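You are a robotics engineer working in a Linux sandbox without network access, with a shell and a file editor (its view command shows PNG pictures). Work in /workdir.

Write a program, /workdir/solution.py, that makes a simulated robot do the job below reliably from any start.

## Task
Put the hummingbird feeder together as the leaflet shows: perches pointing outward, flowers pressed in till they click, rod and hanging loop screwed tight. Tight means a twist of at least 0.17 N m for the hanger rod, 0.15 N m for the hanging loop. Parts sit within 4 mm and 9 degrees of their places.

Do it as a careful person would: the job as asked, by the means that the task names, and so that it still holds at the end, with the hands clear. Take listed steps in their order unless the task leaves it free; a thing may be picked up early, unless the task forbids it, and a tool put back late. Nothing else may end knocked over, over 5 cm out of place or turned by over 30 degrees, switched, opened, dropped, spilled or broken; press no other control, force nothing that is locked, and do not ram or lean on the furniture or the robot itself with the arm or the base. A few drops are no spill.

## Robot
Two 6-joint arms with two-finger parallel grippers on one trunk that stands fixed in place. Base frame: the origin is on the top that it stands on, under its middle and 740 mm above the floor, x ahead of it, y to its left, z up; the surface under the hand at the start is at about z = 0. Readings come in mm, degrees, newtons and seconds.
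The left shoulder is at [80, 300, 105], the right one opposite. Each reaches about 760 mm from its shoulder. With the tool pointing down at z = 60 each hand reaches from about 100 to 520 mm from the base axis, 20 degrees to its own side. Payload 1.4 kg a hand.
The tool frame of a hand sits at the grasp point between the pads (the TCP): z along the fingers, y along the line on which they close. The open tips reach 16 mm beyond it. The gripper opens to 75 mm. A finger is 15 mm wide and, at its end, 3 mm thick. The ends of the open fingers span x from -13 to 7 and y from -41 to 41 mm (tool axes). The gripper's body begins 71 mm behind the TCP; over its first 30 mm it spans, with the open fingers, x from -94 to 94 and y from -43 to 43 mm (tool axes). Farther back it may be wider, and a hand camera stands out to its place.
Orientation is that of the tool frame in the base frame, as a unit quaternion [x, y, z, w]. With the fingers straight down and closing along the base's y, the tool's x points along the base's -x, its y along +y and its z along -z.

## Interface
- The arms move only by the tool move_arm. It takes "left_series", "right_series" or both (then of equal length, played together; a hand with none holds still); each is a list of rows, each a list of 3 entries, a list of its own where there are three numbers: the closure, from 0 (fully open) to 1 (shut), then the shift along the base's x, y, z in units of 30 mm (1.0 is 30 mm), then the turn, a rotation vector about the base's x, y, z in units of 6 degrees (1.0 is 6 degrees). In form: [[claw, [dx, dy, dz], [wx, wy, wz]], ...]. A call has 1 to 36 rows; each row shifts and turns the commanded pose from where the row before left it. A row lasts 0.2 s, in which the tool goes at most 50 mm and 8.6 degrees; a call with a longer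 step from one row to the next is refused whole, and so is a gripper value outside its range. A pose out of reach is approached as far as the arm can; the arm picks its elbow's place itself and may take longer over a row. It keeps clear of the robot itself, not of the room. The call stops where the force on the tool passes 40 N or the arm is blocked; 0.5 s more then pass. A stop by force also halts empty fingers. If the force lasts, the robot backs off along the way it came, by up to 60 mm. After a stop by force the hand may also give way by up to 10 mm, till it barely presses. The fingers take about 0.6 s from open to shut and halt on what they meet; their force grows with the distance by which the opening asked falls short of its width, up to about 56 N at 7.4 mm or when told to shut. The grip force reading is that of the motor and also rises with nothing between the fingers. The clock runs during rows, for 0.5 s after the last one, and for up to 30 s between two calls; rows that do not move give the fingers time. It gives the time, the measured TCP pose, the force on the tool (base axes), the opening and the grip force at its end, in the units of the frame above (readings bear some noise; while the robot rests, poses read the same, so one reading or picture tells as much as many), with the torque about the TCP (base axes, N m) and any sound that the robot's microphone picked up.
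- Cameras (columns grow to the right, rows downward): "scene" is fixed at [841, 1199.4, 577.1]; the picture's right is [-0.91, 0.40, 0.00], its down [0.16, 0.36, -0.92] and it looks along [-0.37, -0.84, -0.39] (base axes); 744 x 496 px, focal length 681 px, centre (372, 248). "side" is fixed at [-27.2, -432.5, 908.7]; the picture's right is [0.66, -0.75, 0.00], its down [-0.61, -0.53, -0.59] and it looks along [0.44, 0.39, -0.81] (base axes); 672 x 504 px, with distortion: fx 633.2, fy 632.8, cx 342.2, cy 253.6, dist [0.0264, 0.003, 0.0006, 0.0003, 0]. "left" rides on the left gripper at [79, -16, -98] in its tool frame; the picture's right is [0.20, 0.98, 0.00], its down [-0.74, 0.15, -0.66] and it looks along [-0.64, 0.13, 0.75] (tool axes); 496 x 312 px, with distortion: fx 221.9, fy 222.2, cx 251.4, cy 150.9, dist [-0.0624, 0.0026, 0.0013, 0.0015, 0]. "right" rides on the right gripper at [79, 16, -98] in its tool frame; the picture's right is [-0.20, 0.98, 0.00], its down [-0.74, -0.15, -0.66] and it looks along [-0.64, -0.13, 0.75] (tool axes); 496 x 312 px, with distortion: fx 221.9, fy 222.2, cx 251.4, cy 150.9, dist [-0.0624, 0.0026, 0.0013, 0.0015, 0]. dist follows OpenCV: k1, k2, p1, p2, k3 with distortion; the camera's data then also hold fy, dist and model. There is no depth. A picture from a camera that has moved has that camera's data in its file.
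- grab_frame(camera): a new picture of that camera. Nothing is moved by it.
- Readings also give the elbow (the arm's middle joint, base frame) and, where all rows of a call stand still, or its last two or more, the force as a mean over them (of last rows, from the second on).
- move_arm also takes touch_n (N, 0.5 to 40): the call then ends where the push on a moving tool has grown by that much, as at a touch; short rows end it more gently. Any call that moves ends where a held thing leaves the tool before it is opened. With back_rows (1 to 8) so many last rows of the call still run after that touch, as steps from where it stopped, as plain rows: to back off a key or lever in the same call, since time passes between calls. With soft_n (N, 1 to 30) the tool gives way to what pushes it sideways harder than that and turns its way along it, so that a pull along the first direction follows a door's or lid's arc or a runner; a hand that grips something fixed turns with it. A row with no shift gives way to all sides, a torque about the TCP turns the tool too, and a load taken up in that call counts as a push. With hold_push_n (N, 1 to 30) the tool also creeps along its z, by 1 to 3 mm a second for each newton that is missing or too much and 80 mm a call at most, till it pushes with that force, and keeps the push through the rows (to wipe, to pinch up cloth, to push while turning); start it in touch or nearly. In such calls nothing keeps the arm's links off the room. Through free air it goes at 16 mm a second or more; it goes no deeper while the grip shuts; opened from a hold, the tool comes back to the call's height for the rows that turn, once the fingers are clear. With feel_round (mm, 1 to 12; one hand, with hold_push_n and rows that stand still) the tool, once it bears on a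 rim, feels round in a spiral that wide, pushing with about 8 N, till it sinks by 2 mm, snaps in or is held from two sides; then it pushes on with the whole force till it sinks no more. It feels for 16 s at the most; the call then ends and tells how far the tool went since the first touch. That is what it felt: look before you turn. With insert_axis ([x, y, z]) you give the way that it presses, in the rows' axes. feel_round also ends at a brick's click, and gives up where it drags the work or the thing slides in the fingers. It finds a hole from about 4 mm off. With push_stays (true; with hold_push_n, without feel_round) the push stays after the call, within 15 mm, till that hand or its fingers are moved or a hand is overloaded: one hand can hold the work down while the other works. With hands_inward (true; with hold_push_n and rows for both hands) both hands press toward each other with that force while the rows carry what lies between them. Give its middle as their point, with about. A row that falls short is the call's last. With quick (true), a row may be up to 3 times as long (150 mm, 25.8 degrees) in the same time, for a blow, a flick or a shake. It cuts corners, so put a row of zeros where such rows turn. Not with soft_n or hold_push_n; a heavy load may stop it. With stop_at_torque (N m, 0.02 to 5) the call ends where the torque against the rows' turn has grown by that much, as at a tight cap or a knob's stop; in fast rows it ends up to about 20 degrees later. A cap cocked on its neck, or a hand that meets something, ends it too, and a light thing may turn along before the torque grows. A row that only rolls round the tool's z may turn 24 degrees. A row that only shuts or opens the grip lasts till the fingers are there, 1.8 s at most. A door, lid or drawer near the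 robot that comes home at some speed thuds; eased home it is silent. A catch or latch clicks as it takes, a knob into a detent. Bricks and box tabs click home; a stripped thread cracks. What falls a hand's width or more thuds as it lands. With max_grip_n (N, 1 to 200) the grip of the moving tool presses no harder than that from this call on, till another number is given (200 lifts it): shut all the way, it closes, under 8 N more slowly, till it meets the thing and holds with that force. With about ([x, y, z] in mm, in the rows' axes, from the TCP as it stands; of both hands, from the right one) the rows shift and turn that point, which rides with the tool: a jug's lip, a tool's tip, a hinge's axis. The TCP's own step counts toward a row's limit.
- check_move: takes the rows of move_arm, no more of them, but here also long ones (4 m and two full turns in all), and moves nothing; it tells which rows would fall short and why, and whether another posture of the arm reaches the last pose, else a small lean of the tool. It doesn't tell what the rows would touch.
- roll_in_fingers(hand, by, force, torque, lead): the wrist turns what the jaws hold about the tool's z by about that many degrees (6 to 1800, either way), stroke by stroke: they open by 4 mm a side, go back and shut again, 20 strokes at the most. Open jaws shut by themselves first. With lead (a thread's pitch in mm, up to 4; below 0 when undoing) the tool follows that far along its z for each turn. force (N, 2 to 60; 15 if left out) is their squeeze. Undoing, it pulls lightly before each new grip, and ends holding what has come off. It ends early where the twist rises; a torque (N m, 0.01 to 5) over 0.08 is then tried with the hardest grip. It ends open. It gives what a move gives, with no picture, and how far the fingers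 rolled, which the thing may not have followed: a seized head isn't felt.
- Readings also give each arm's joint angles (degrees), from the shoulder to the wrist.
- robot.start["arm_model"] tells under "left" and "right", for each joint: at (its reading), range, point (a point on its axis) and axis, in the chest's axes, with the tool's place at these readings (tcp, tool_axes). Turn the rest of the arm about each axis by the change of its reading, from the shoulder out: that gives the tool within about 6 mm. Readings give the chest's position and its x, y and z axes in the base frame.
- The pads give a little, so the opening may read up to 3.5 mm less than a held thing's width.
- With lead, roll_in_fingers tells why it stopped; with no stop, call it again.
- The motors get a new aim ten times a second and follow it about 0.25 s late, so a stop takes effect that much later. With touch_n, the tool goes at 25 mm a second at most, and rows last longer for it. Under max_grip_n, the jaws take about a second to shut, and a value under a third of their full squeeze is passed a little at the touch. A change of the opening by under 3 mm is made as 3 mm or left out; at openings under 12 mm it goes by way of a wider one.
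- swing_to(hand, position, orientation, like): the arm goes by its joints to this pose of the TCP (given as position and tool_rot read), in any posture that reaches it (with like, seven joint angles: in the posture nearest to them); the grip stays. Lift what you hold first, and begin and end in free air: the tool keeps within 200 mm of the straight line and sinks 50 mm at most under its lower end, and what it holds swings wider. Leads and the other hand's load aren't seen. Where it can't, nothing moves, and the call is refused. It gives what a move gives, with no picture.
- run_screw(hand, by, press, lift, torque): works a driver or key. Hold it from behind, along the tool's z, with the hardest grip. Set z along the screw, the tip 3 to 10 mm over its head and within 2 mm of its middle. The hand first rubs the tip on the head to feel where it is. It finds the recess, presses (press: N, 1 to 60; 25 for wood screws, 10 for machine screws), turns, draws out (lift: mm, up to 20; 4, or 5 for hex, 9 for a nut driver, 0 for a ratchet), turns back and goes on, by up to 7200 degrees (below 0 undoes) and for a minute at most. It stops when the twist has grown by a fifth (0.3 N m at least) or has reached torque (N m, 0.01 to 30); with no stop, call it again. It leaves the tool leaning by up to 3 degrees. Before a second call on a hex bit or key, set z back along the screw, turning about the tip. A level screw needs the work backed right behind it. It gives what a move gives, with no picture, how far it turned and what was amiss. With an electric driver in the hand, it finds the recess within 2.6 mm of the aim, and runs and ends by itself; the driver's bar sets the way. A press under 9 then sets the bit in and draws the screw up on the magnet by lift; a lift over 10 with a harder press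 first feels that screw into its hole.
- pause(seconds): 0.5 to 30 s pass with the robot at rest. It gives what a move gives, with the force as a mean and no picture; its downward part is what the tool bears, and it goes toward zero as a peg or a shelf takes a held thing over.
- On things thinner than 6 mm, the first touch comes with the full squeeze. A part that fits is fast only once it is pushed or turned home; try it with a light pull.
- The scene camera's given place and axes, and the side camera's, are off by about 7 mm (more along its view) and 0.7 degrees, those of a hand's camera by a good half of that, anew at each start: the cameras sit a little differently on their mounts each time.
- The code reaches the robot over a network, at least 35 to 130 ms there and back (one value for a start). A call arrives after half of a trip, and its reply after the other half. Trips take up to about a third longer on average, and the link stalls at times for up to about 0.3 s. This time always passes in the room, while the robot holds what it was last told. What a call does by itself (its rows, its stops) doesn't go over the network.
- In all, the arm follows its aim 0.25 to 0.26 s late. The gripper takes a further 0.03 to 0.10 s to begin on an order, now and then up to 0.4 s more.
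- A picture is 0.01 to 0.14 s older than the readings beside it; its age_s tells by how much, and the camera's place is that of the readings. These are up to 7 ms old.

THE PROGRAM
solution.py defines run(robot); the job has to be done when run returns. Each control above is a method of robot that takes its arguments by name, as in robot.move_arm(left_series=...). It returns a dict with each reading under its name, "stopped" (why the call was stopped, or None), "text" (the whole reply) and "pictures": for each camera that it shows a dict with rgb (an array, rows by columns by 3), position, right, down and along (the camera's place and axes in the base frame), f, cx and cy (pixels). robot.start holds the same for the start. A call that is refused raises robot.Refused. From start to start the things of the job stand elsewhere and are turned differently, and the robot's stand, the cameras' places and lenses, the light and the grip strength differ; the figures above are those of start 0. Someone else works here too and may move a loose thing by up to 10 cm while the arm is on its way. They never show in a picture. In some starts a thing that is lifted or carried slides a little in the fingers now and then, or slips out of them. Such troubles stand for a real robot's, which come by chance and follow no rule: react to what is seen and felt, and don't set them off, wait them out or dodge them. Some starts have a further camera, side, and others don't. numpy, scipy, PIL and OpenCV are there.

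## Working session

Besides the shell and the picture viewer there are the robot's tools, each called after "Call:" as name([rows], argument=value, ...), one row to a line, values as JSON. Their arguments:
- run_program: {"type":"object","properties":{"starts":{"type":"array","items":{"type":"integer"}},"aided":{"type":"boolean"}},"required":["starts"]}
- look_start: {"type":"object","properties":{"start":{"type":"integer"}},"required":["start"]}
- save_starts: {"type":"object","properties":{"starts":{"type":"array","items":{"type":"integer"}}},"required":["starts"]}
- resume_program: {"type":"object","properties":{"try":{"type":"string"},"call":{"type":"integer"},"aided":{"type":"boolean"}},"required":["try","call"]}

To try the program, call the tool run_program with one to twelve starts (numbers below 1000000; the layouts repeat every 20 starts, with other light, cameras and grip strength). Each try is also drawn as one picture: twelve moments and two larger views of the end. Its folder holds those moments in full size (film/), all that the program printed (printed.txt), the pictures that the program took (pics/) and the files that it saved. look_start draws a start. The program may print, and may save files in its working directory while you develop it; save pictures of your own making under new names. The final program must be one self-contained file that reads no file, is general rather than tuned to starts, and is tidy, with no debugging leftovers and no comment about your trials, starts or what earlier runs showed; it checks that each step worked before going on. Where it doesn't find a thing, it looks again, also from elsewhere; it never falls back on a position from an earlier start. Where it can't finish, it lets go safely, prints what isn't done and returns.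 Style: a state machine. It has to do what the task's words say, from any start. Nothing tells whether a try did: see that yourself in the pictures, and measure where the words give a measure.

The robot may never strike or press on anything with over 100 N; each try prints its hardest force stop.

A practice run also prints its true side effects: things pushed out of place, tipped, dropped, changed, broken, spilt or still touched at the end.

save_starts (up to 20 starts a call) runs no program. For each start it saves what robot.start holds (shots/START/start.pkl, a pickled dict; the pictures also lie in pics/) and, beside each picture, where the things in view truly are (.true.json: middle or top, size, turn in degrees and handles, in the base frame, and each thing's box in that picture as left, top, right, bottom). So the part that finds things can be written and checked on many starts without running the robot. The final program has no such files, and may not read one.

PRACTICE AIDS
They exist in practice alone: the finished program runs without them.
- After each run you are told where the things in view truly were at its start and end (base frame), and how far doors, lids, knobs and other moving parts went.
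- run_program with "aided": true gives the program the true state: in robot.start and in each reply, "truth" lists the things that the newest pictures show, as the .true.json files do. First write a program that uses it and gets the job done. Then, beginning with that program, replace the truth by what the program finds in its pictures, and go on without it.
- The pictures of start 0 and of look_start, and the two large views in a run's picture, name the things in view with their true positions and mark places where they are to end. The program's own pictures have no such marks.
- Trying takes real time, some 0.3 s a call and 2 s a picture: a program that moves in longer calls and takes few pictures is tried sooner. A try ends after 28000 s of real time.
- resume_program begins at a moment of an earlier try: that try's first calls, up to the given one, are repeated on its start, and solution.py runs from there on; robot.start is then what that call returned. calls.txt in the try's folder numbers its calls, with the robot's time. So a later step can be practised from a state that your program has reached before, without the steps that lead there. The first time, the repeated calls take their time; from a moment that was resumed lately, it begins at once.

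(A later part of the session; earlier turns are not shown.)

View /workdir/tmp/a.png

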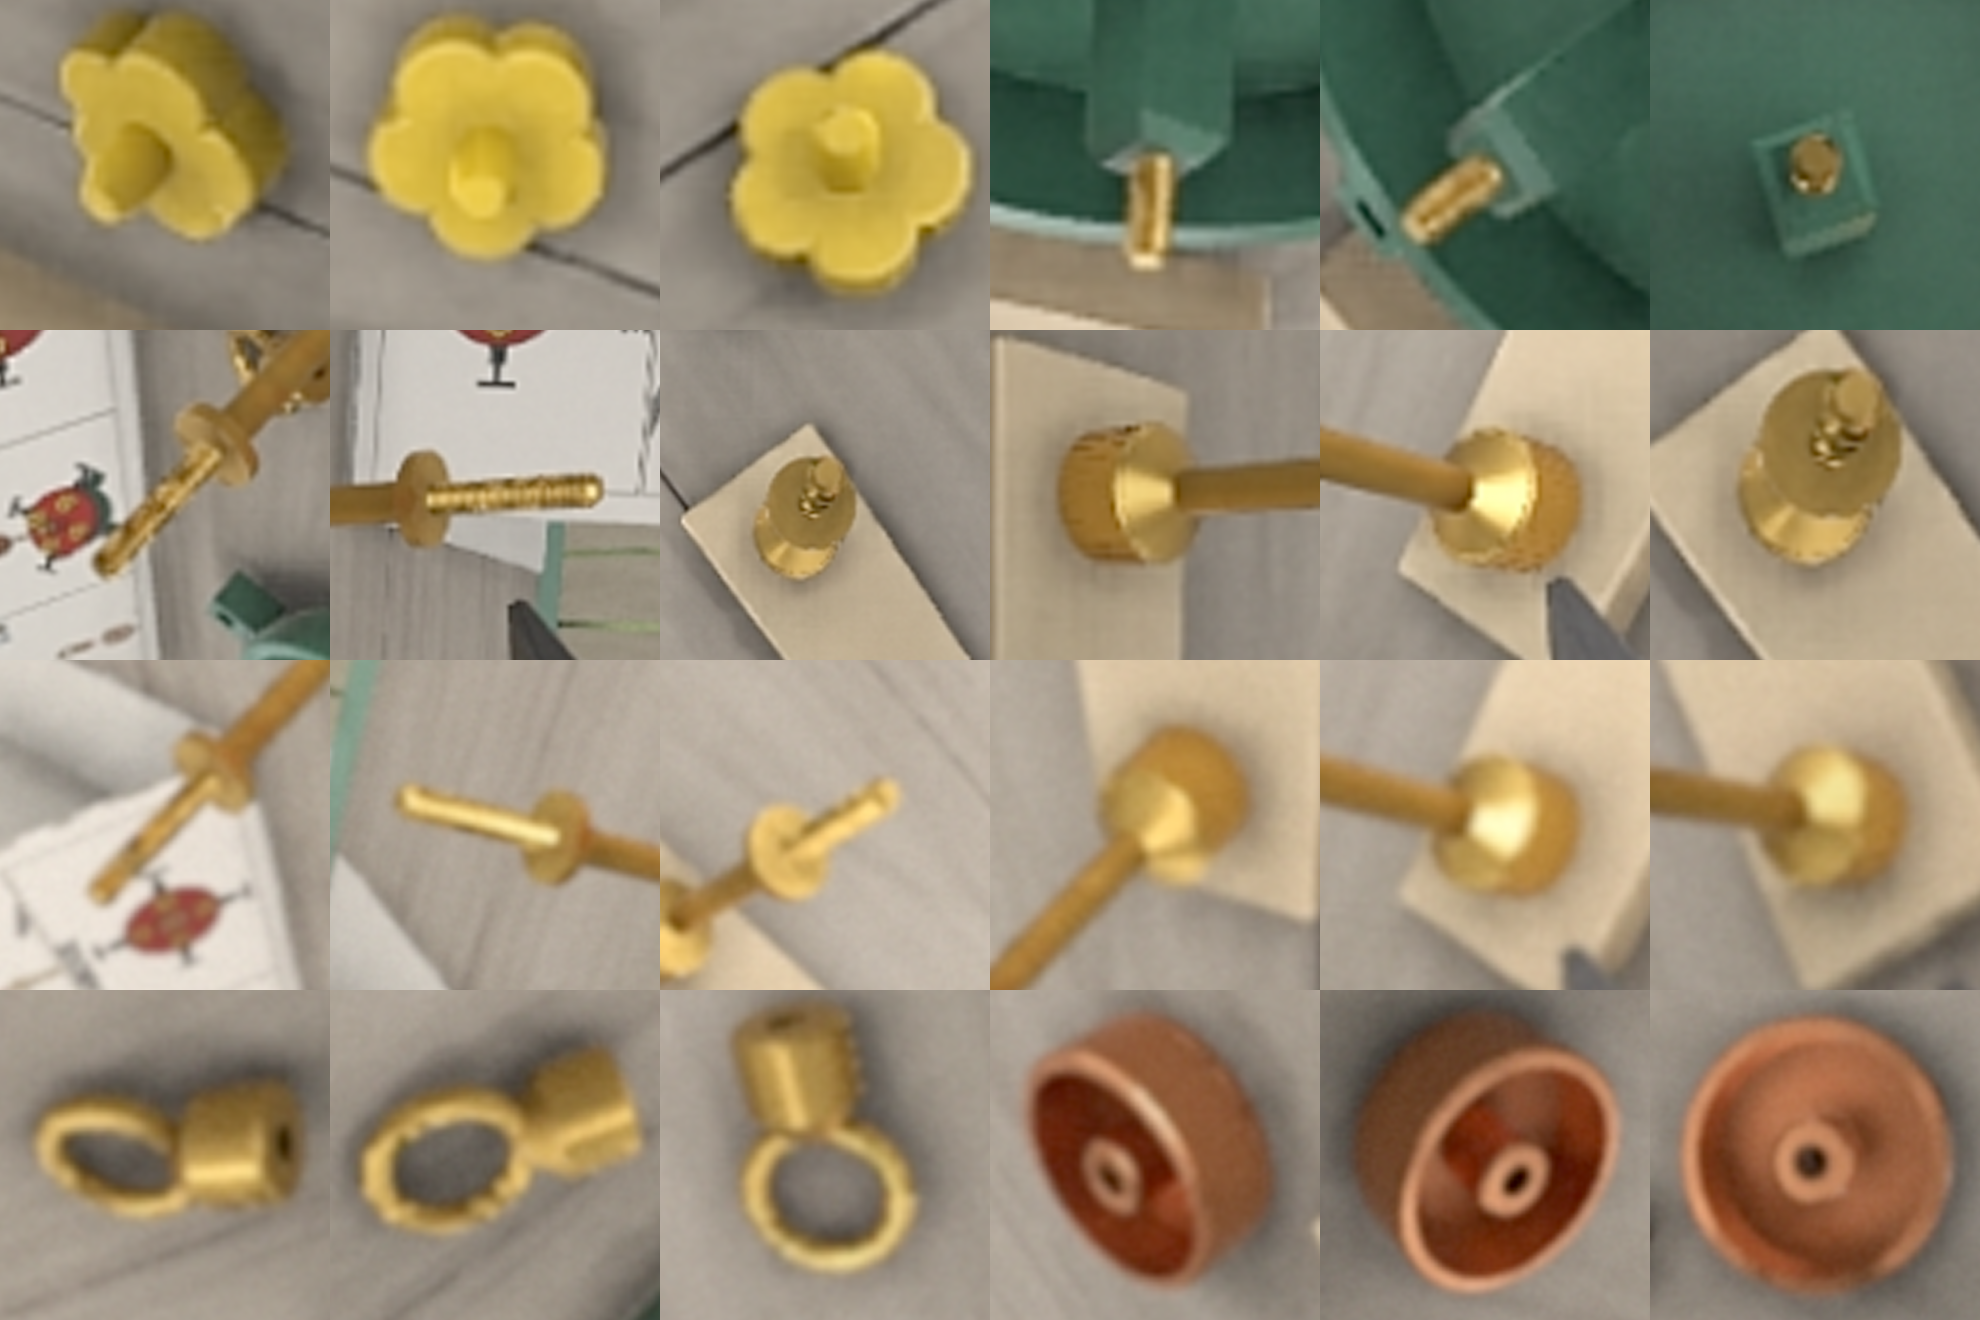

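```bash
cd /workdir && wc -l src/*.py tmp/*.py && cat src/p00_head.py src/p10_mesh.py src/p15_parts.py
```

```text
    19 src/e0.py
    43 src/e1.py
    55 src/e2.py
    39 src/e3.py
    43 src/e4.py
    89 src/kin0.py
   112 src/p00_head.py
    98 src/p10_mesh.py
    45 src/p15_parts.py
   269 src/p20_view.py
   126 src/p30_body.py
   167 src/p40_arm.py
   152 src/p50_world.py
   131 src/p60_calib.py
    23 tmp/b1.py
    14 tmp/b2.py
    22 tmp/c1.py
    17 tmp/c2.py
    57 tmp/c3.py
    26 tmp/c4.py
    10 tmp/c5.py
    13 tmp/crops.py
    22 tmp/dev.py
    12 tmp/f1.py
    15 tmp/k1.py
    19 tmp/k10.py
    19 tmp/k11.py
    37 tmp/k2.py
     9 tmp/k3.py
    32 tmp/k4.py
    61 tmp/k5.py
    19 tmp/k6.py
    13 tmp/k7.py
    17 tmp/k8.py
    39 tmp/k9.py
    14 tmp/lay.py
    22 tmp/mont.py
    16 tmp/plot.py
    53 tmp/shapes.py
     6 tmp/t1.py
    14 tmp/vlib.py
   138 tmp/xlib.py
  2147 total
"""Assembles the hummingbird feeder with two soft arms and their hand cameras."""
import copy
import itertools

import cv2
import numpy as np
from scipy.optimize import least_squares
from scipy.spatial.transform import Rotation

cv2.setNumThreads(1)

# ---------------------------------------------------------------- rigid motions
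DEG = np.pi / 180
X_AXIS, Y_AXIS, UP = np.eye(3)
DOWNWARD = np.diag([-1.0, 1.0, -1.0])


def rx(a):
    c, s = np.cos(a), np.sin(a)
    return np.array([[1, 0, 0], [0, c, -s], [0, s, c]])


def ry(a):
    c, s = np.cos(a), np.sin(a)
    return np.array([[c, 0, s], [0, 1, 0], [-s, 0, c]])


def rz(a):
    c, s = np.cos(a), np.sin(a)
    return np.array([[c, -s, 0], [s, c, 0], [0, 0, 1]])


def rotation(vector):
    return cv2.Rodrigues(np.asarray(vector, float))[0]


def rotvec(R):
    return Rotation.from_matrix(R).as_rotvec()


def pose(R=None, p=(0, 0, 0)):
    T = np.eye(4)
    if R is not None:
        T[:3, :3] = R
    T[:3, 3] = p
    return T


def shift(x=0.0, y=0.0, z=0.0):
    return pose(None, (x, y, z))


def inv(T):
    return pose(T[:3, :3].T, -T[:3, :3].T @ T[:3, 3])


def apply(T, points):
    return np.asarray(points, float) @ T[:3, :3].T + T[:3, 3]


def moved(T, by):
    return pose(T[:3, :3], T[:3, 3] + by)


def turned(T, R, about):
    return pose(R @ T[:3, :3], about + R @ (T[:3, 3] - about))


def norm(v):
    return float(np.linalg.norm(v))


def unit(v):
    v = np.asarray(v, float)
    return v / (np.linalg.norm(v, axis=-1, keepdims=True) + 1e-12)


def angle_between(a, b):
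    return float(np.arccos(np.clip(unit(a) @ unit(b), -1, 1)))


def align(a, b):
    """The least rotation that takes direction a to direction b."""
    axis = np.cross(a, b)
    if norm(axis) < 1e-9:
        axis = np.cross(a, (0.3, 0.5, 0.8))
    return rotation(unit(axis) * angle_between(a, b))


def gap(A, B):
    """Distance (mm) and angle (degrees) between two poses."""
    cosine = (np.trace(A[:3, :3].T @ B[:3, :3]) - 1) / 2
    return norm(A[:3, 3] - B[:3, 3]), float(np.arccos(np.clip(cosine, -1, 1)) / DEG)


def blend(A, B, t):
    R = rotation(t * rotvec(B[:3, :3] @ A[:3, :3].T)) @ A[:3, :3]
    return pose(R, A[:3, 3] + t * (B[:3, 3] - A[:3, 3]))


def wrap(a, period=2 * np.pi):
    return (a + period / 2) % period - period / 2


def heading(v):
    return float(np.arctan2(v[1], v[0]))


def sigmoid(x):
    return 1 / (1 + np.exp(-np.clip(x, -30, 30)))


# ---------------------------------------------------------------- meshes
GREEN, RED, YELLOW, ORANGE, BRASS, COPPER, BLACK, WOOD, HOLE, FINGER, NOTHING = range(11)


class Mesh:
    """Closed triangle surfaces with a material for each face."""

    def __init__(self, V, F, material):
        self.V, self.F, self.material = V, F, material
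        self.N = unit(np.cross(V[F[:, 1]] - V[F[:, 0]], V[F[:, 2]] - V[F[:, 0]]))
        self._edges = None

    def __add__(self, other):
        return Mesh(np.vstack([self.V, other.V]), np.vstack([self.F, other.F + len(self.V)]),
                    np.concatenate([self.material, other.material]))

    def at(self, T):
        return Mesh(apply(T, self.V), self.F, self.material)

    def edges(self):
        """Vertex pairs, the two faces of each, and whether it is sharp and convex."""
        if self._edges is None:
            half = np.vstack([self.F[:, [0, 1]], self.F[:, [1, 2]], self.F[:, [2, 0]]])
            face = np.tile(np.arange(len(self.F)), 3)
            order = np.argsort(half.min(1) * len(self.V) + half.max(1), kind="stable")
            E, f1, f2 = half[order[::2]], face[order[::2]], face[order[1::2]]
            bend = (self.N[f1] * self.N[f2]).sum(1)
            convex = (np.cross(self.N[f1], self.N[f2]) * (self.V[E[:, 1]] - self.V[E[:, 0]])).sum(1) > 0
            keep = bend < 0.99999
            self._edges = E[keep], f1[keep], f2[keep], bend[keep] < 0.75, convex[keep]
        return self._edges


def union(meshes):
    return sum(meshes[1:], meshes[0])


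def loft(rings, material, closed=False):
    """The solid through rings of equally many points that run anticlockwise, lowest first."""
    n, m = len(rings[0]), len(rings)
    i, j = np.arange(n), (np.arange(n) + 1) % n
    V, F = list(rings), []
    for k in range(m if closed else m - 1):
        a, b = k * n, (k + 1) % m * n
        F += [np.c_[a + i, a + j, b + j], np.c_[a + i, b + j, b + i]]
    if not closed:
        V += [rings[0].mean(0)[None], rings[-1].mean(0)[None]]
        F += [np.c_[j, i, 0 * i + m * n], np.c_[(m - 1) * n + i, (m - 1) * n + j, 0 * i + m * n + 1]]
    F = np.vstack(F)
    return Mesh(np.vstack(V), F, np.full(len(F), material))


def circle(r, z, n=24):
    a = np.arange(n) * 2 * np.pi / n
    r = r * (1 + (np.pi / n) ** 2 / 3)
    return np.c_[r * np.cos(a), r * np.sin(a), np.full(n, float(z))]


def square(side, z, n=24):
    ring = circle(1, z, n)
    ring[:, :2] *= side / 2 / np.abs(ring[:, :2]).max(1, keepdims=True)
    return ring


def rect(x0, x1, y0, y1, z):
    return np.array([[x0, y0, z], [x1, y0, z], [x1, y1, z], [x0, y1, z]], float)


def box(x0, x1, y0, y1, z0, z1, material):
    return loft([rect(x0, x1, y0, y1, z0), rect(x0, x1, y0, y1, z1)], material)


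def lathe(profile, material, n=24, closed=False):
    return loft([circle(r, z, n) for r, z in profile], material, closed)


def fourfold(mesh):
    return union([mesh.at(pose(rz(k * np.pi / 2))) for k in range(4)])


def cast(V, F, rays):
    """Face and depth at which rays from the origin meet a mesh; face -1 where they miss."""
    A, B, C = V[F[:, 0]], V[F[:, 1]], V[F[:, 2]]
    planes = np.stack([np.cross(B, C), np.cross(C, A), np.cross(A, B)])
    volume = (planes[0] * A).sum(1)
    flat = V[:, :2] / np.maximum(V[:, 2:], 1.0)
    near = (flat[F].max(1) >= rays[:, :2].min(0)) & (flat[F].min(1) <= rays[:, :2].max(0))
    front = np.flatnonzero((volume < -1e-6) & near.all(1))
    if not len(front):
        return np.full(len(rays), -1), np.full(len(rays), np.inf)
    planes = (planes[:, front] / volume[front, None]).astype(np.float32)
    a, b, c = (rays.astype(np.float32) @ p.T for p in planes)
    nearness = (a + b + c) * (np.minimum(np.minimum(a, b), c) >= -1e-7)
    best = nearness.argmax(1)
    nearness = nearness[np.arange(len(rays)), best]
    return np.where(nearness > 0, front[best], -1), 1 / np.maximum(nearness, 1e-9)


# ---------------------------------------------------------------- the parts (mm, each standing on z = 0)
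SOCKET_R, SOCKET_Z, PORT_R, RIM_Z = 86.3, 26.3, 50.2, 34.5


def make_basin():
    bowl = lathe([(58, 0), (64.3, 8), (71.3, 29), (71.3, RIM_Z), (63.4, RIM_Z), (63.9, 7.7)], GREEN, 40)
    socket = [rect(SOCKET_R - 4.3, SOCKET_R + 4.3, -4.3, 4.3, z) for z in (SOCKET_Z, 10)]
    lug = loft([rect(65, 95, -8.9, 8.9, z) for z in (9.3, SOCKET_Z)] + socket, GREEN)
    return bowl + fourfold(lug) + box(-7.05, 7.05, -7.05, 7.05, 2, 51.2, GREEN) + lathe([(2.85, 50), (2.85, 67.2), (2, 68)], BRASS, 12)


def make_cover():
    rings = [circle(74.5, 0, 40), circle(74.5, 5.6, 40), circle(16.8, 5.6, 40), circle(16.8, 19.6, 40), square(15.1, 19.6, 40), square(15.1, 0, 40)]
    return loft(rings, RED, True) + fourfold(lathe([(5, 5.1), (5, 5.63)], HOLE, 12).at(shift(PORT_R)))


def make_flower():
    a = np.arange(40) * 9 * DEG
    off = wrap(a, 72 * DEG)
    r = 8.0 * np.cos(off) + np.sqrt(7.5 ** 2 - (8.0 * np.sin(off)) ** 2)
    petals = loft([np.c_[r * np.cos(a), r * np.sin(a), 0 * a + z] for z in (11.4, 19.3)], YELLOW)
    return petals + lathe([(2.7, 0), (4.4, 3), (4.4, 12)], YELLOW, 12) + lathe([(5.5, 18), (5.5, 21)], ORANGE, 12)


def make_perch():
    peg = loft([rect(-s, s, -s, s, z) for s, z in ((3.35, 0), (4.05, 3.5), (4.05, 17))], BLACK)
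    arm = lathe([(2.87, 0), (2.87, 32.3)], BLACK, 10).at(pose(ry(np.pi / 2), (0, 0, 24.9)))
    bar = lathe([(2.85, -21), (2.85, 21)], BLACK, 10).at(pose(rx(np.pi / 2), (32.3, 0, 24.9)))
    return peg + box(-6.7, 6.7, -6.7, 6.7, 16.5, 29.5, BLACK) + arm + bar


def make_moat():
    return lathe([(25, 0), (25, 19.6), (22.5, 19.6), (22.5, 3), (7.3, 3), (7.3, 19.6), (3.4, 19.6), (3.4, 0)], COPPER, 28, True)


def make_rod():
    return lathe([(12.3, 0), (12.3, 14.3), (4, 20.7), (4, 72), (9.3, 72), (9.3, 75.5), (2.8, 75.5), (2.8, 107)], BRASS, 16)


def make_loop():
    a = np.arange(8) * np.pi / 4
    ring = lathe(list(zip(14.2 + 2.5 * np.cos(a), 2.5 * np.sin(a))), BRASS, 16, True).at(pose(rx(np.pi / 2), (0, 0, 34)))
    return lathe([(3.4, 10), (3.4, 0), (10.3, 0), (10.3, 14), (4, 21)], BRASS, 16) + ring
```

```bash
cd /workdir && cat src/p20_view.py src/p30_body.py
```

```text
# ---------------------------------------------------------------- pictures
class View:
    """A picture, the pose T of its camera, and what stands in front of the things looked for."""

    def __init__(self, picture, T=None, blockers=None):
        self.rgb = np.asarray(picture["rgb"]).astype(np.float32)
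        self.height, self.width = self.rgb.shape[:2]
        self.focal = np.array([picture["f"], picture.get("fy", picture["f"])], float)
        self.centre = np.array([picture["cx"], picture["cy"]], float) - 0.5
        self.dist = np.asarray(picture.get("dist", np.zeros(5)), float)
        self.T = stated_pose(picture) if T is None else T
        self.blockers = blockers
        self.white = None
        self._maps = {}

    def pixels(self, P):
        """Pixels of points that are given in the camera's frame."""
        x, y = (P[:, :2] / np.maximum(P[:, 2:], 1.0)).T
        k1, k2, p1, p2, k3 = self.dist
        r2 = np.minimum(x * x + y * y, 3.0)
        k = 1 + r2 * (k1 + r2 * (k2 + r2 * k3))
        return np.c_[x * k + 2 * p1 * x * y + p2 * (r2 + 2 * x * x),
                     y * k + 2 * p2 * x * y + p1 * (r2 + 2 * y * y)] * self.focal + self.centre

    def project(self, points):
        return self.pixels(apply(inv(self.T), np.atleast_2d(points)))

    def rays(self, pixels):
        """Directions in the camera's frame, with a depth of one."""
        pixels = np.atleast_2d(pixels)
        rays = np.c_[(pixels - self.centre) / self.focal, np.ones(len(pixels))]
        for _ in range(8):
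            rays[:, :2] += (pixels - self.pixels(rays)) / self.focal
        return rays

    def on_level(self, pixels, z):
        """Where the rays through pixels meet the level plane at height z."""
        d = self.rays(pixels) @ self.T[:3, :3].T
        return self.T[:3, 3] + d * ((z - self.T[2, 3]) / np.minimum(d[:, 2], -1e-3))[:, None]

    def inside(self, pixels, border=0):
        return ((pixels >= border) & (pixels <= np.array([self.width, self.height]) - 1 - border)).all(-1)

    def silhouette(self, mesh):
        """The pixels that a mesh covers."""
        P = apply(inv(self.T), mesh.V)
        mask = np.zeros((self.height, self.width), np.uint8)
        for corners in np.round(self.pixels(P) * 16).astype(np.int32)[mesh.F[(P[mesh.F, 2] > 10).all(1)]]:
            cv2.fillConvexPoly(mask, corners, 1, cv2.LINE_8, 4)
        return mask

    def tones(self):
        """Log lightness, redness and yellowness of each pixel, measured from the table's."""
        if "tones" not in self._maps:
            r, g, b = cv2.split(np.log(cv2.GaussianBlur(self.rgb, (0, 0), 0.6) + 8))
            tones = np.dstack([(r + g + b) / 3, r - g, g - b])
            if self.white is None:
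                sample = tones[::4, ::4].reshape(-1, 3)
                plain = (np.abs(sample[:, 1]) < 0.22) & (np.abs(sample[:, 2]) < 0.3)
                plain &= sample[:, 0] > np.percentile(sample[:, 0], 80) - 0.7
                self.white = np.median(sample[plain] if plain.sum() > 50 else sample, 0)
            self._maps["tones"] = cv2.split(tones - self.white.astype(np.float32))
        return self._maps["tones"]

    def chance(self, material):
        """How much each pixel looks like a material, from 0 to 1."""
        if material not in self._maps:
            self._maps[material] = colour_chance(material, *self.tones()).astype(np.float32)
        return self._maps[material]


def stated_pose(picture):
    u, _, v = np.linalg.svd(np.stack([picture["right"], picture["down"], picture["along"]], 1))
    return pose(u @ v, picture["position"])


def colour_chance(material, light, red, yellow):
    if material == GREEN:
        return sigmoid((-red - 0.22) / 0.05)
    if material == RED:
        return sigmoid((red - 0.45) / 0.08) * sigmoid((0.3 * red - yellow) / 0.06)
    if material == YELLOW:
        return sigmoid((yellow - 0.42) / 0.08) * sigmoid((0.08 + 0.16 * yellow - red) / 0.04)
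    if material == BRASS:
        return sigmoid((yellow + 0.5 * red - 0.42) / 0.08) * sigmoid((0.8 * yellow - red) / 0.06)
    if material in (COPPER, ORANGE):
        return sigmoid((red - 0.26) / 0.05) * sigmoid((red - 0.45 * yellow) / 0.05)
    if material in (BLACK, FINGER):
        return sigmoid((-light - 0.6) / 0.12) * sigmoid((0.3 - np.hypot(red + 0.08, yellow + 0.1)) / 0.05)
    if material == WOOD:
        return sigmoid((yellow - 0.08) / 0.025) * sigmoid((0.45 - yellow) / 0.05) * sigmoid((0.25 - np.abs(red)) / 0.04)
    return np.full_like(light, 0.5)


def sample(image, pixels):
    pixels = pixels.astype(np.float32)
    return cv2.remap(image, pixels[..., 0], pixels[..., 1], cv2.INTER_LINEAR, borderMode=cv2.BORDER_REPLICATE)


# ---------------------------------------------------------------- fitting models to edges
class Outline:
    """Points on the edges of a posed mesh that a view can see, with what lies on either side."""

    def __init__(self, view, mesh, T, others=None, most=260):
        C = inv(view.T) @ T
        V = apply(C, mesh.V)
        E, f1, f2, sharp, convex = mesh.edges()
        facing = ((mesh.N @ C[:3, :3].T) * V[mesh.F[:, 0]]).sum(1) < 0
        a, b = V[E[:, 0]], V[E[:, 1]]
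        shown = np.where(facing[f1] == facing[f2], sharp & facing[f1], convex)
        shown = np.flatnonzero(shown & (np.minimum(a[:, 2], b[:, 2]) > 15))
        pa, pb = view.pixels(a[shown]), view.pixels(b[shown])
        length = np.linalg.norm(pb - pa, axis=1) * (view.inside(pa, -40) | view.inside(pb, -40))
        ends = np.cumsum(length)
        total = ends[-1] if len(ends) else 0.0
        self.spacing = max(1.5, total / most)
        along = np.arange(self.spacing / 2, total, self.spacing)
        k = np.searchsorted(ends, along)
        t = (1 - (ends[k] - along) / length[k])[:, None]
        self.edge, self.t = E[shown[k]], t
        P = a[shown[k]] * (1 - t) + b[shown[k]] * t
        self.pixel = view.pixels(P)
        tangent = unit(view.pixels(P + 0.3 * unit(b[shown[k]] - a[shown[k]])) - self.pixel)
        self.normal = np.c_[tangent[:, 1], -tangent[:, 0]]
        self.point = apply(inv(C), P)
        self.inner = self.outer = np.zeros(len(P), int)
        self.all = len(P)
        if not len(P):
            return
        F, material, N = mesh.F, mesh.material, mesh.N @ C[:3, :3].T
        for extra in (None if others is None else others.at(inv(view.T)), view.blockers):
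            if extra is not None:
                F, V = np.vstack([F, extra.F + len(V)]), np.vstack([V, extra.V])
                material, N = np.concatenate([material, extra.material]), np.vstack([N, extra.N])
        ray = P / P[:, 2:]
        aside = np.c_[1.3 * self.normal / view.focal, np.zeros(len(P))]
        face, depth = (v.reshape(3, -1) for v in cast(V, F, np.vstack([ray, ray - aside, ray + aside])))
        flip = depth[2] < depth[1]
        self.normal[flip] *= -1
        near, far = np.where(flip, face[2], face[1]), np.where(flip, face[1], face[2])
        material = np.append(material, NOTHING)
        self.inner, self.outer = material[near], material[far]
        step = np.abs(depth[1] - depth[2]) > 0.03 * P[:, 2]
        distinct = (self.inner != self.outer) | step | ((N[near] * N[far]).sum(1) < 0.85)
        own = ((near >= 0) & (near < len(mesh.F))) | ((far >= 0) & (far < len(mesh.F)) & (self.inner != FINGER))
        self.keep((depth[0] > P[:, 2] - 0.8) & (near >= 0) & own & distinct & view.inside(self.pixel, 2))

    def keep(self, which):
        for name in ("edge", "t", "pixel", "normal", "point", "inner", "outer"):
            setattr(self, name, getattr(self, name)[which])

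    def border(self):
        """Which points part two materials that differ in colour."""
        alike = np.isin(self.inner, (BLACK, FINGER)) & np.isin(self.outer, (BLACK, FINGER))
        return (self.inner != self.outer) & ~alike


def edge_candidates(view, outline, reach):
    """Offsets along each normal at which the picture has an edge, and how well each one suits."""
    steps = np.arange(-reach - 3, reach + 3.01, 0.5)
    line = outline.pixel[:, None] + steps[None, :, None] * outline.normal[:, None]
    beside = outline.normal[:, None, ::-1] * [1, -1]
    colour = (sample(view.rgb, line - beside) + sample(view.rgb, line) + sample(view.rgb, line + beside)) / 3
    slope = np.linalg.norm(colour[:, 8:-4] + colour[:, 7:-5] - colour[:, 5:-7] - colour[:, 4:-8], axis=2) / 2
    lightness = np.minimum(colour[:, 9:-3].mean(2), colour[:, 3:-9].mean(2))
    before, middle, after = slope[:, :-2], slope[:, 1:-1], slope[:, 2:]
    peak = (middle > before) & (middle >= after)
    offset = steps[7:-7] + 0.25 * np.clip((after - before) / (2 * middle - before - after + 1e-6), -1, 1)
    strength = (middle / (5 + 0.12 * lightness[:, 1:-1])) ** 2
    suits = np.zeros_like(middle)
    border = outline.border()
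    for inner, outer in set(zip(outline.inner, outline.outer)):
        rows = (outline.inner == inner) & (outline.outer == outer)
        mine = sample(view.chance(outer if inner == HOLE else inner), line[rows])
        low, high = (mine[:, 2:-12] + mine[:, 4:-10]) / 2, (mine[:, 12:-2] + mine[:, 10:-4]) / 2
        if inner == HOLE:
            suits[rows] = 0.8 * high
        elif outer == HOLE:
            suits[rows] = 0.8 * low
        elif border[rows][0]:
            suits[rows] = low * (1 - high) + 0.08 * low + 0.01
        else:
            suits[rows] = 0.4 * low * high
    return offset, peak * suits * strength / (1 + strength) * view.inside(line[:, 7:-7], 1)


def pixel_jacobian(view, T, outline, pivot):
    """Offsets of the outline's points along their normals, and their change with a small motion."""
    world = apply(T, outline.point)
    P = apply(inv(view.T), world)
    n = outline.normal * view.focal
    along = np.c_[n, -(n * P[:, :2]).sum(1) / P[:, 2]] / P[:, 2:] @ view.T[:3, :3].T
    offset = ((view.pixels(P) - outline.pixel) * outline.normal).sum(1)
    return offset, np.c_[along, np.cross(world - pivot, along)]


def match(candidates, offset, blur):
    """Each point's distance to the edge that it most likely belongs to, and its weight."""
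    where, suits = candidates
    miss = where - offset[:, None]
    weight = suits * np.exp(-0.5 * (miss / blur) ** 2)
    sharp = weight ** 2
    return (sharp * miss).sum(1) / (sharp.sum(1) + 1e-12), weight.sum(1) / (weight.sum(1) + 0.15)


def spread(shift_mm, turn_deg, axes=None):
    """The information matrix of a pose that is known to these tolerances along the given axes."""
    info = np.diag(1 / np.r_[np.broadcast_to(shift_mm, 3), np.broadcast_to(turn_deg, 3) * DEG] ** 2)
    frame = np.kron(np.eye(2), np.eye(3) if axes is None else axes)
    return frame @ info @ frame.T


def difference(T, prior, centre):
    return np.r_[apply(T, centre) - apply(prior, centre), rotvec(T[:3, :3] @ prior[:3, :3].T)]


class Fit:
    """A fitted pose T; score is the share of the model's border that the pictures bear out."""

    def __init__(self, T, score=0.0, seen=0.0, info=None):
        self.T, self.score, self.seen, self.info = T, score, seen, info


def fit(views, mesh, T, info, others=None, reach=8, prior=None, centre=None, most=260):
    """Moves a mesh from pose T until its edges lie on those of the pictures."""
    prior = T if prior is None else prior
    centre = (mesh.V.min(0) + mesh.V.max(0)) / 2 if centre is None else centre
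    for span in [r for r in (16, 8, 4) if r <= reach] + [2.5]:
        outlines = [(v, o) for v in views for o in [Outline(v, mesh, T, others, most)] if len(o.point)]
        if not outlines:
            return Fit(T)
        found = [edge_candidates(v, o, span) for v, o in outlines]
        for blur in np.geomspace(span * 0.55, max(span * 0.22, 0.6), 5):
            pivot = apply(T, centre)
            H, g = info.copy(), -info @ difference(T, prior, centre)
            good = count = 0.0
            for (view, outline), candidates in zip(outlines, found):
                offset, J = pixel_jacobian(view, T, outline, pivot)
                miss, weight = match(candidates, offset, blur)
                border = outline.border()
                good += outline.spacing * (weight[border] > 0.5).sum()
                count += outline.spacing * border.sum()
                weight = weight * min(outline.spacing / 4, 1) / (0.7 * blur) ** 2
                H += J.T @ (J * weight[:, None])
                g += J.T @ (weight * miss)
            step = np.linalg.solve(H, g)
            T = moved(turned(T, rotation(step[3:]), pivot), step[:3])
    return Fit(T, good / max(count, 1), count, H)


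def best_shift(view, mesh, T, reach, others=None):
    """Slides a mesh across the picture to where its colours agree best with it."""
    outline = Outline(view, mesh, T, others, 200)
    outline.keep(outline.border() & (outline.inner != HOLE))
    if len(outline.point) < 8:
        return T
    stride = max(1.5, reach / 14)
    steps = np.arange(-reach, reach + 0.1, stride)
    shifts = np.stack(np.meshgrid(steps, steps), -1).reshape(-1, 1, 2)
    score = -0.08 * len(outline.point) * (shifts[:, 0] ** 2).sum(1) / reach ** 2
    for material in set(outline.inner):
        rows = outline.inner == material
        at, across = outline.pixel[rows] + shifts, max(1.8, 0.8 * stride) * outline.normal[rows]
        score += (sample(view.chance(material), at - across) - sample(view.chance(material), at + across)).sum(1)
    middle = outline.pixel.mean(0)
    before, after = view.rays([middle, middle + shifts[score.argmax(), 0]]) @ view.T[:3, :3].T
    return turned(T, align(before, after), view.T[:3, 3])


# ---------------------------------------------------------------- the arms' geometry
SIDES = {"left": 1, "right": -1}
LOWEST = np.array([-148, -88, 2, -88, -88, -118]) * DEG
HIGHEST = np.array([148, 118, 175, 88, 88, 118]) * DEG
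WRIST_TO_TCP = np.array([44.0, 0.0, 166.2])
FOREARM, FOREARM_BEND = np.hypot(60, 245), np.arctan2(60, 245)
WIDEST = 75.0

# A finger in slices along the tool's z: z, back edge, front edge, inner face, outer face.
FINGER_SLICES = np.array([[-55, -82, 6.8, 4.0, 23.0], [-48, -64, 6.7, 3.2, 21.8], [-33, -46.2, 6.7, 2.0, 15.7],
                          [-18, -33.5, 6.9, 1.2, 8.7], [-3, -18.8, 6.4, 0.0, 5.6], [8, -9.7, 6.4, 0.0, 3.9],
                          [13, -4.9, 6.6, 0.0, 2.5], [14, -2.2, 4.5, 0.0, 2.0]])


def spins(axis, angles):
    """A stack of rotations about one axis of the frame."""
    i, j = (axis + 1) % 3, (axis + 2) % 3
    T = np.tile(np.eye(4), (len(angles), 1, 1))
    T[:, i, i] = T[:, j, j] = np.cos(angles)
    T[:, j, i] = np.sin(angles)
    T[:, i, j] = -T[:, j, i]
    return T


def link_frames(side, Q):
    """Frames of the upper arm, forearm, wrist, wrist's end and tool for rows of joint angles."""
    a, b, c, d, e, f = np.atleast_2d(Q).T
    upper = shift(60, 300 * side) @ spins(2, a) @ shift(20, 0, 105) @ spins(1, b)
    fore = upper @ shift(z=264) @ spins(1, c)
    wrist = fore @ shift(-60, 0, 245) @ spins(1, d)
    end = wrist @ shift(z=74) @ spins(0, -e)
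    return upper, fore, wrist, end, end @ spins(2, f) @ shift(*WRIST_TO_TCP)


def forward(side, q):
    return link_frames(side, q)[-1][0]


def inverse(side, T):
    """Joint angles for a tool pose or a stack of them; NaN where the arm is too short."""
    R = T[..., :3, :3]
    W = T[..., :3, 3] - R @ WRIST_TO_TCP - (60, 300 * side, 0)
    a = np.arctan2(W[..., 1], W[..., 0])
    ahead = np.cos(a)[..., None] * R[..., 0, :] + np.sin(a)[..., None] * R[..., 1, :]
    across = np.cos(a)[..., None] * R[..., 1, :] - np.sin(a)[..., None] * R[..., 0, :]
    pitch = np.arctan2(ahead[..., 2], R[..., 2, 2]) % (2 * np.pi)
    r = np.hypot(W[..., 0], W[..., 1]) - 20 - 74 * np.sin(pitch)
    z = W[..., 2] - 105 - 74 * np.cos(pitch)
    cosine = (r * r + z * z - 264 ** 2 - FOREARM ** 2) / (2 * 264 * FOREARM)
    bend = np.arccos(np.where(np.abs(cosine) < 1, cosine, np.nan))
    b = np.arctan2(r, z) - np.arctan2(FOREARM * np.sin(bend), 264 + FOREARM * np.cos(bend))
    c = bend + FOREARM_BEND
    return np.stack([a, b, c, pitch - b - c, np.arcsin(np.clip(across[..., 2], -1, 1)),
                     np.arctan2(across[..., 0], across[..., 1])], -1)


def room_in_joints(Q):
    """Degrees left to the nearest joint limit or to the stretched elbow."""
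    room = np.minimum(np.minimum(Q - LOWEST, HIGHEST - Q).min(-1), Q[..., 2] - FOREARM_BEND - 15 * DEG) / DEG
    return np.where(np.isnan(room), -99.0, room)


def jacobian(side, q):
    """Shift (mm) and turn of the tool for a radian of each joint."""
    T = link_frames(side, q + 1e-5 * np.vstack([np.zeros(6), np.eye(6)]))[-1]
    turn = T[1:, :3, :3] @ T[0, :3, :3].T
    return np.c_[T[1:, :3, 3] - T[0, :3, 3], turn[:, 2, 1], turn[:, 0, 2], turn[:, 1, 0]].T / 1e-5


def weight_torques(side, q):
    """About what the arm's own weight does to each joint, in N m."""
    _, fore, wrist, _, tool = link_frames(side, q + 1e-4 * np.vstack([np.zeros(6), np.eye(6)]))
    height = 0.9 * (tool @ (-35, 0, -100, 1))[:, 2] + 1.2 * wrist[:, 2, 3] + 1.5 * fore[:, 2, 3]
    return (height[0] - height[1:]) * 98.1


def finger_mesh(width, material=FINGER):
    return union([loft([rect(back, front, *sorted((s * (width / 2 + inner), s * (width / 2 + outer))), z)
                        for z, back, front, inner, outer in FINGER_SLICES], material) for s in (1, -1)])


def jaw_base_mesh(width):
    return box(-90, 7.5, -width / 2 - 25, width / 2 + 25, -62, -46, FINGER) + box(-90, 10, -50, 50, -85, -58, FINGER)


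def string_of_balls(start, end, radius, count):
    return np.c_[np.linspace(start, end, count), np.full(count, float(radius))]


def finger_balls():
    """Balls (x, y, z, radius) that fill the finger on the +y side of shut jaws."""
    balls = []
    for z in (13.5, 10, 6, 1.5, -4, -10, -17, -25, -34, -44, -54):
        back, front, inner, outer = (np.interp(z, FINGER_SLICES[:, 0], FINGER_SLICES[:, k]) for k in range(1, 5))
        r, y = (outer - inner) / 2, (outer + inner) / 2
        balls.append(string_of_balls((back + r, y, z), (front - r, y, z), r, int((front - back) / (2.5 + 1.3 * r)) + 1))
    return np.vstack(balls)


FINGER_BALLS = finger_balls()
LINK_BALLS = [string_of_balls((0, 0, 30), (0, 0, 264), 45, 5),
              np.vstack([string_of_balls((-60, 0, 30), (-60, 0, 190), 38, 4), [[-60, 0, 245, 45]]]),
              np.array([[-50, 0, 74, 42], [0, 0, 45, 36]], float),
              np.array([[0, 0, 0, 38], [0, 0, 40, 36]], float)]


def hand_balls(side, width):
    """Balls that fill the fingers, the gripper's body and its camera, in the tool's frame."""
    finger = FINGER_BALLS + (0, width / 2, 0, 0)
    rail = [(x, y, -72, 14) for x in (-78, -55, -32, -5) for y in (-34, -12, 12, 34)]
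    rest = [(-44, 0, -98, 36), (-75, 0, -95, 20), (5, -6 * side, -110, 8), (25, -9 * side, -110, 8),
            (45, -12 * side, -110, 8), (62, -14 * side, -110, 8), (88, -18 * side, -108, 21)]
    return np.vstack([finger, finger * (1, -1, 1, 1), rail, rest])


def carry(frames, balls):
    """Balls in each of a stack of frames."""
    centres = balls[:, :3] @ frames[:, :3, :3].transpose(0, 2, 1) + frames[:, None, :3, 3]
    return np.concatenate([centres, np.broadcast_to(balls[:, 3:], centres.shape[:2] + (1,))], -1)


def stated_mount(side):
    return stated_pose({"right": (0.202 * side, 0.979, 0), "down": (-0.739, 0.153 * side, -0.657),
                        "along": (-0.643, 0.132 * side, 0.754), "position": (78.7, -16.2 * side, -98.8)})
```

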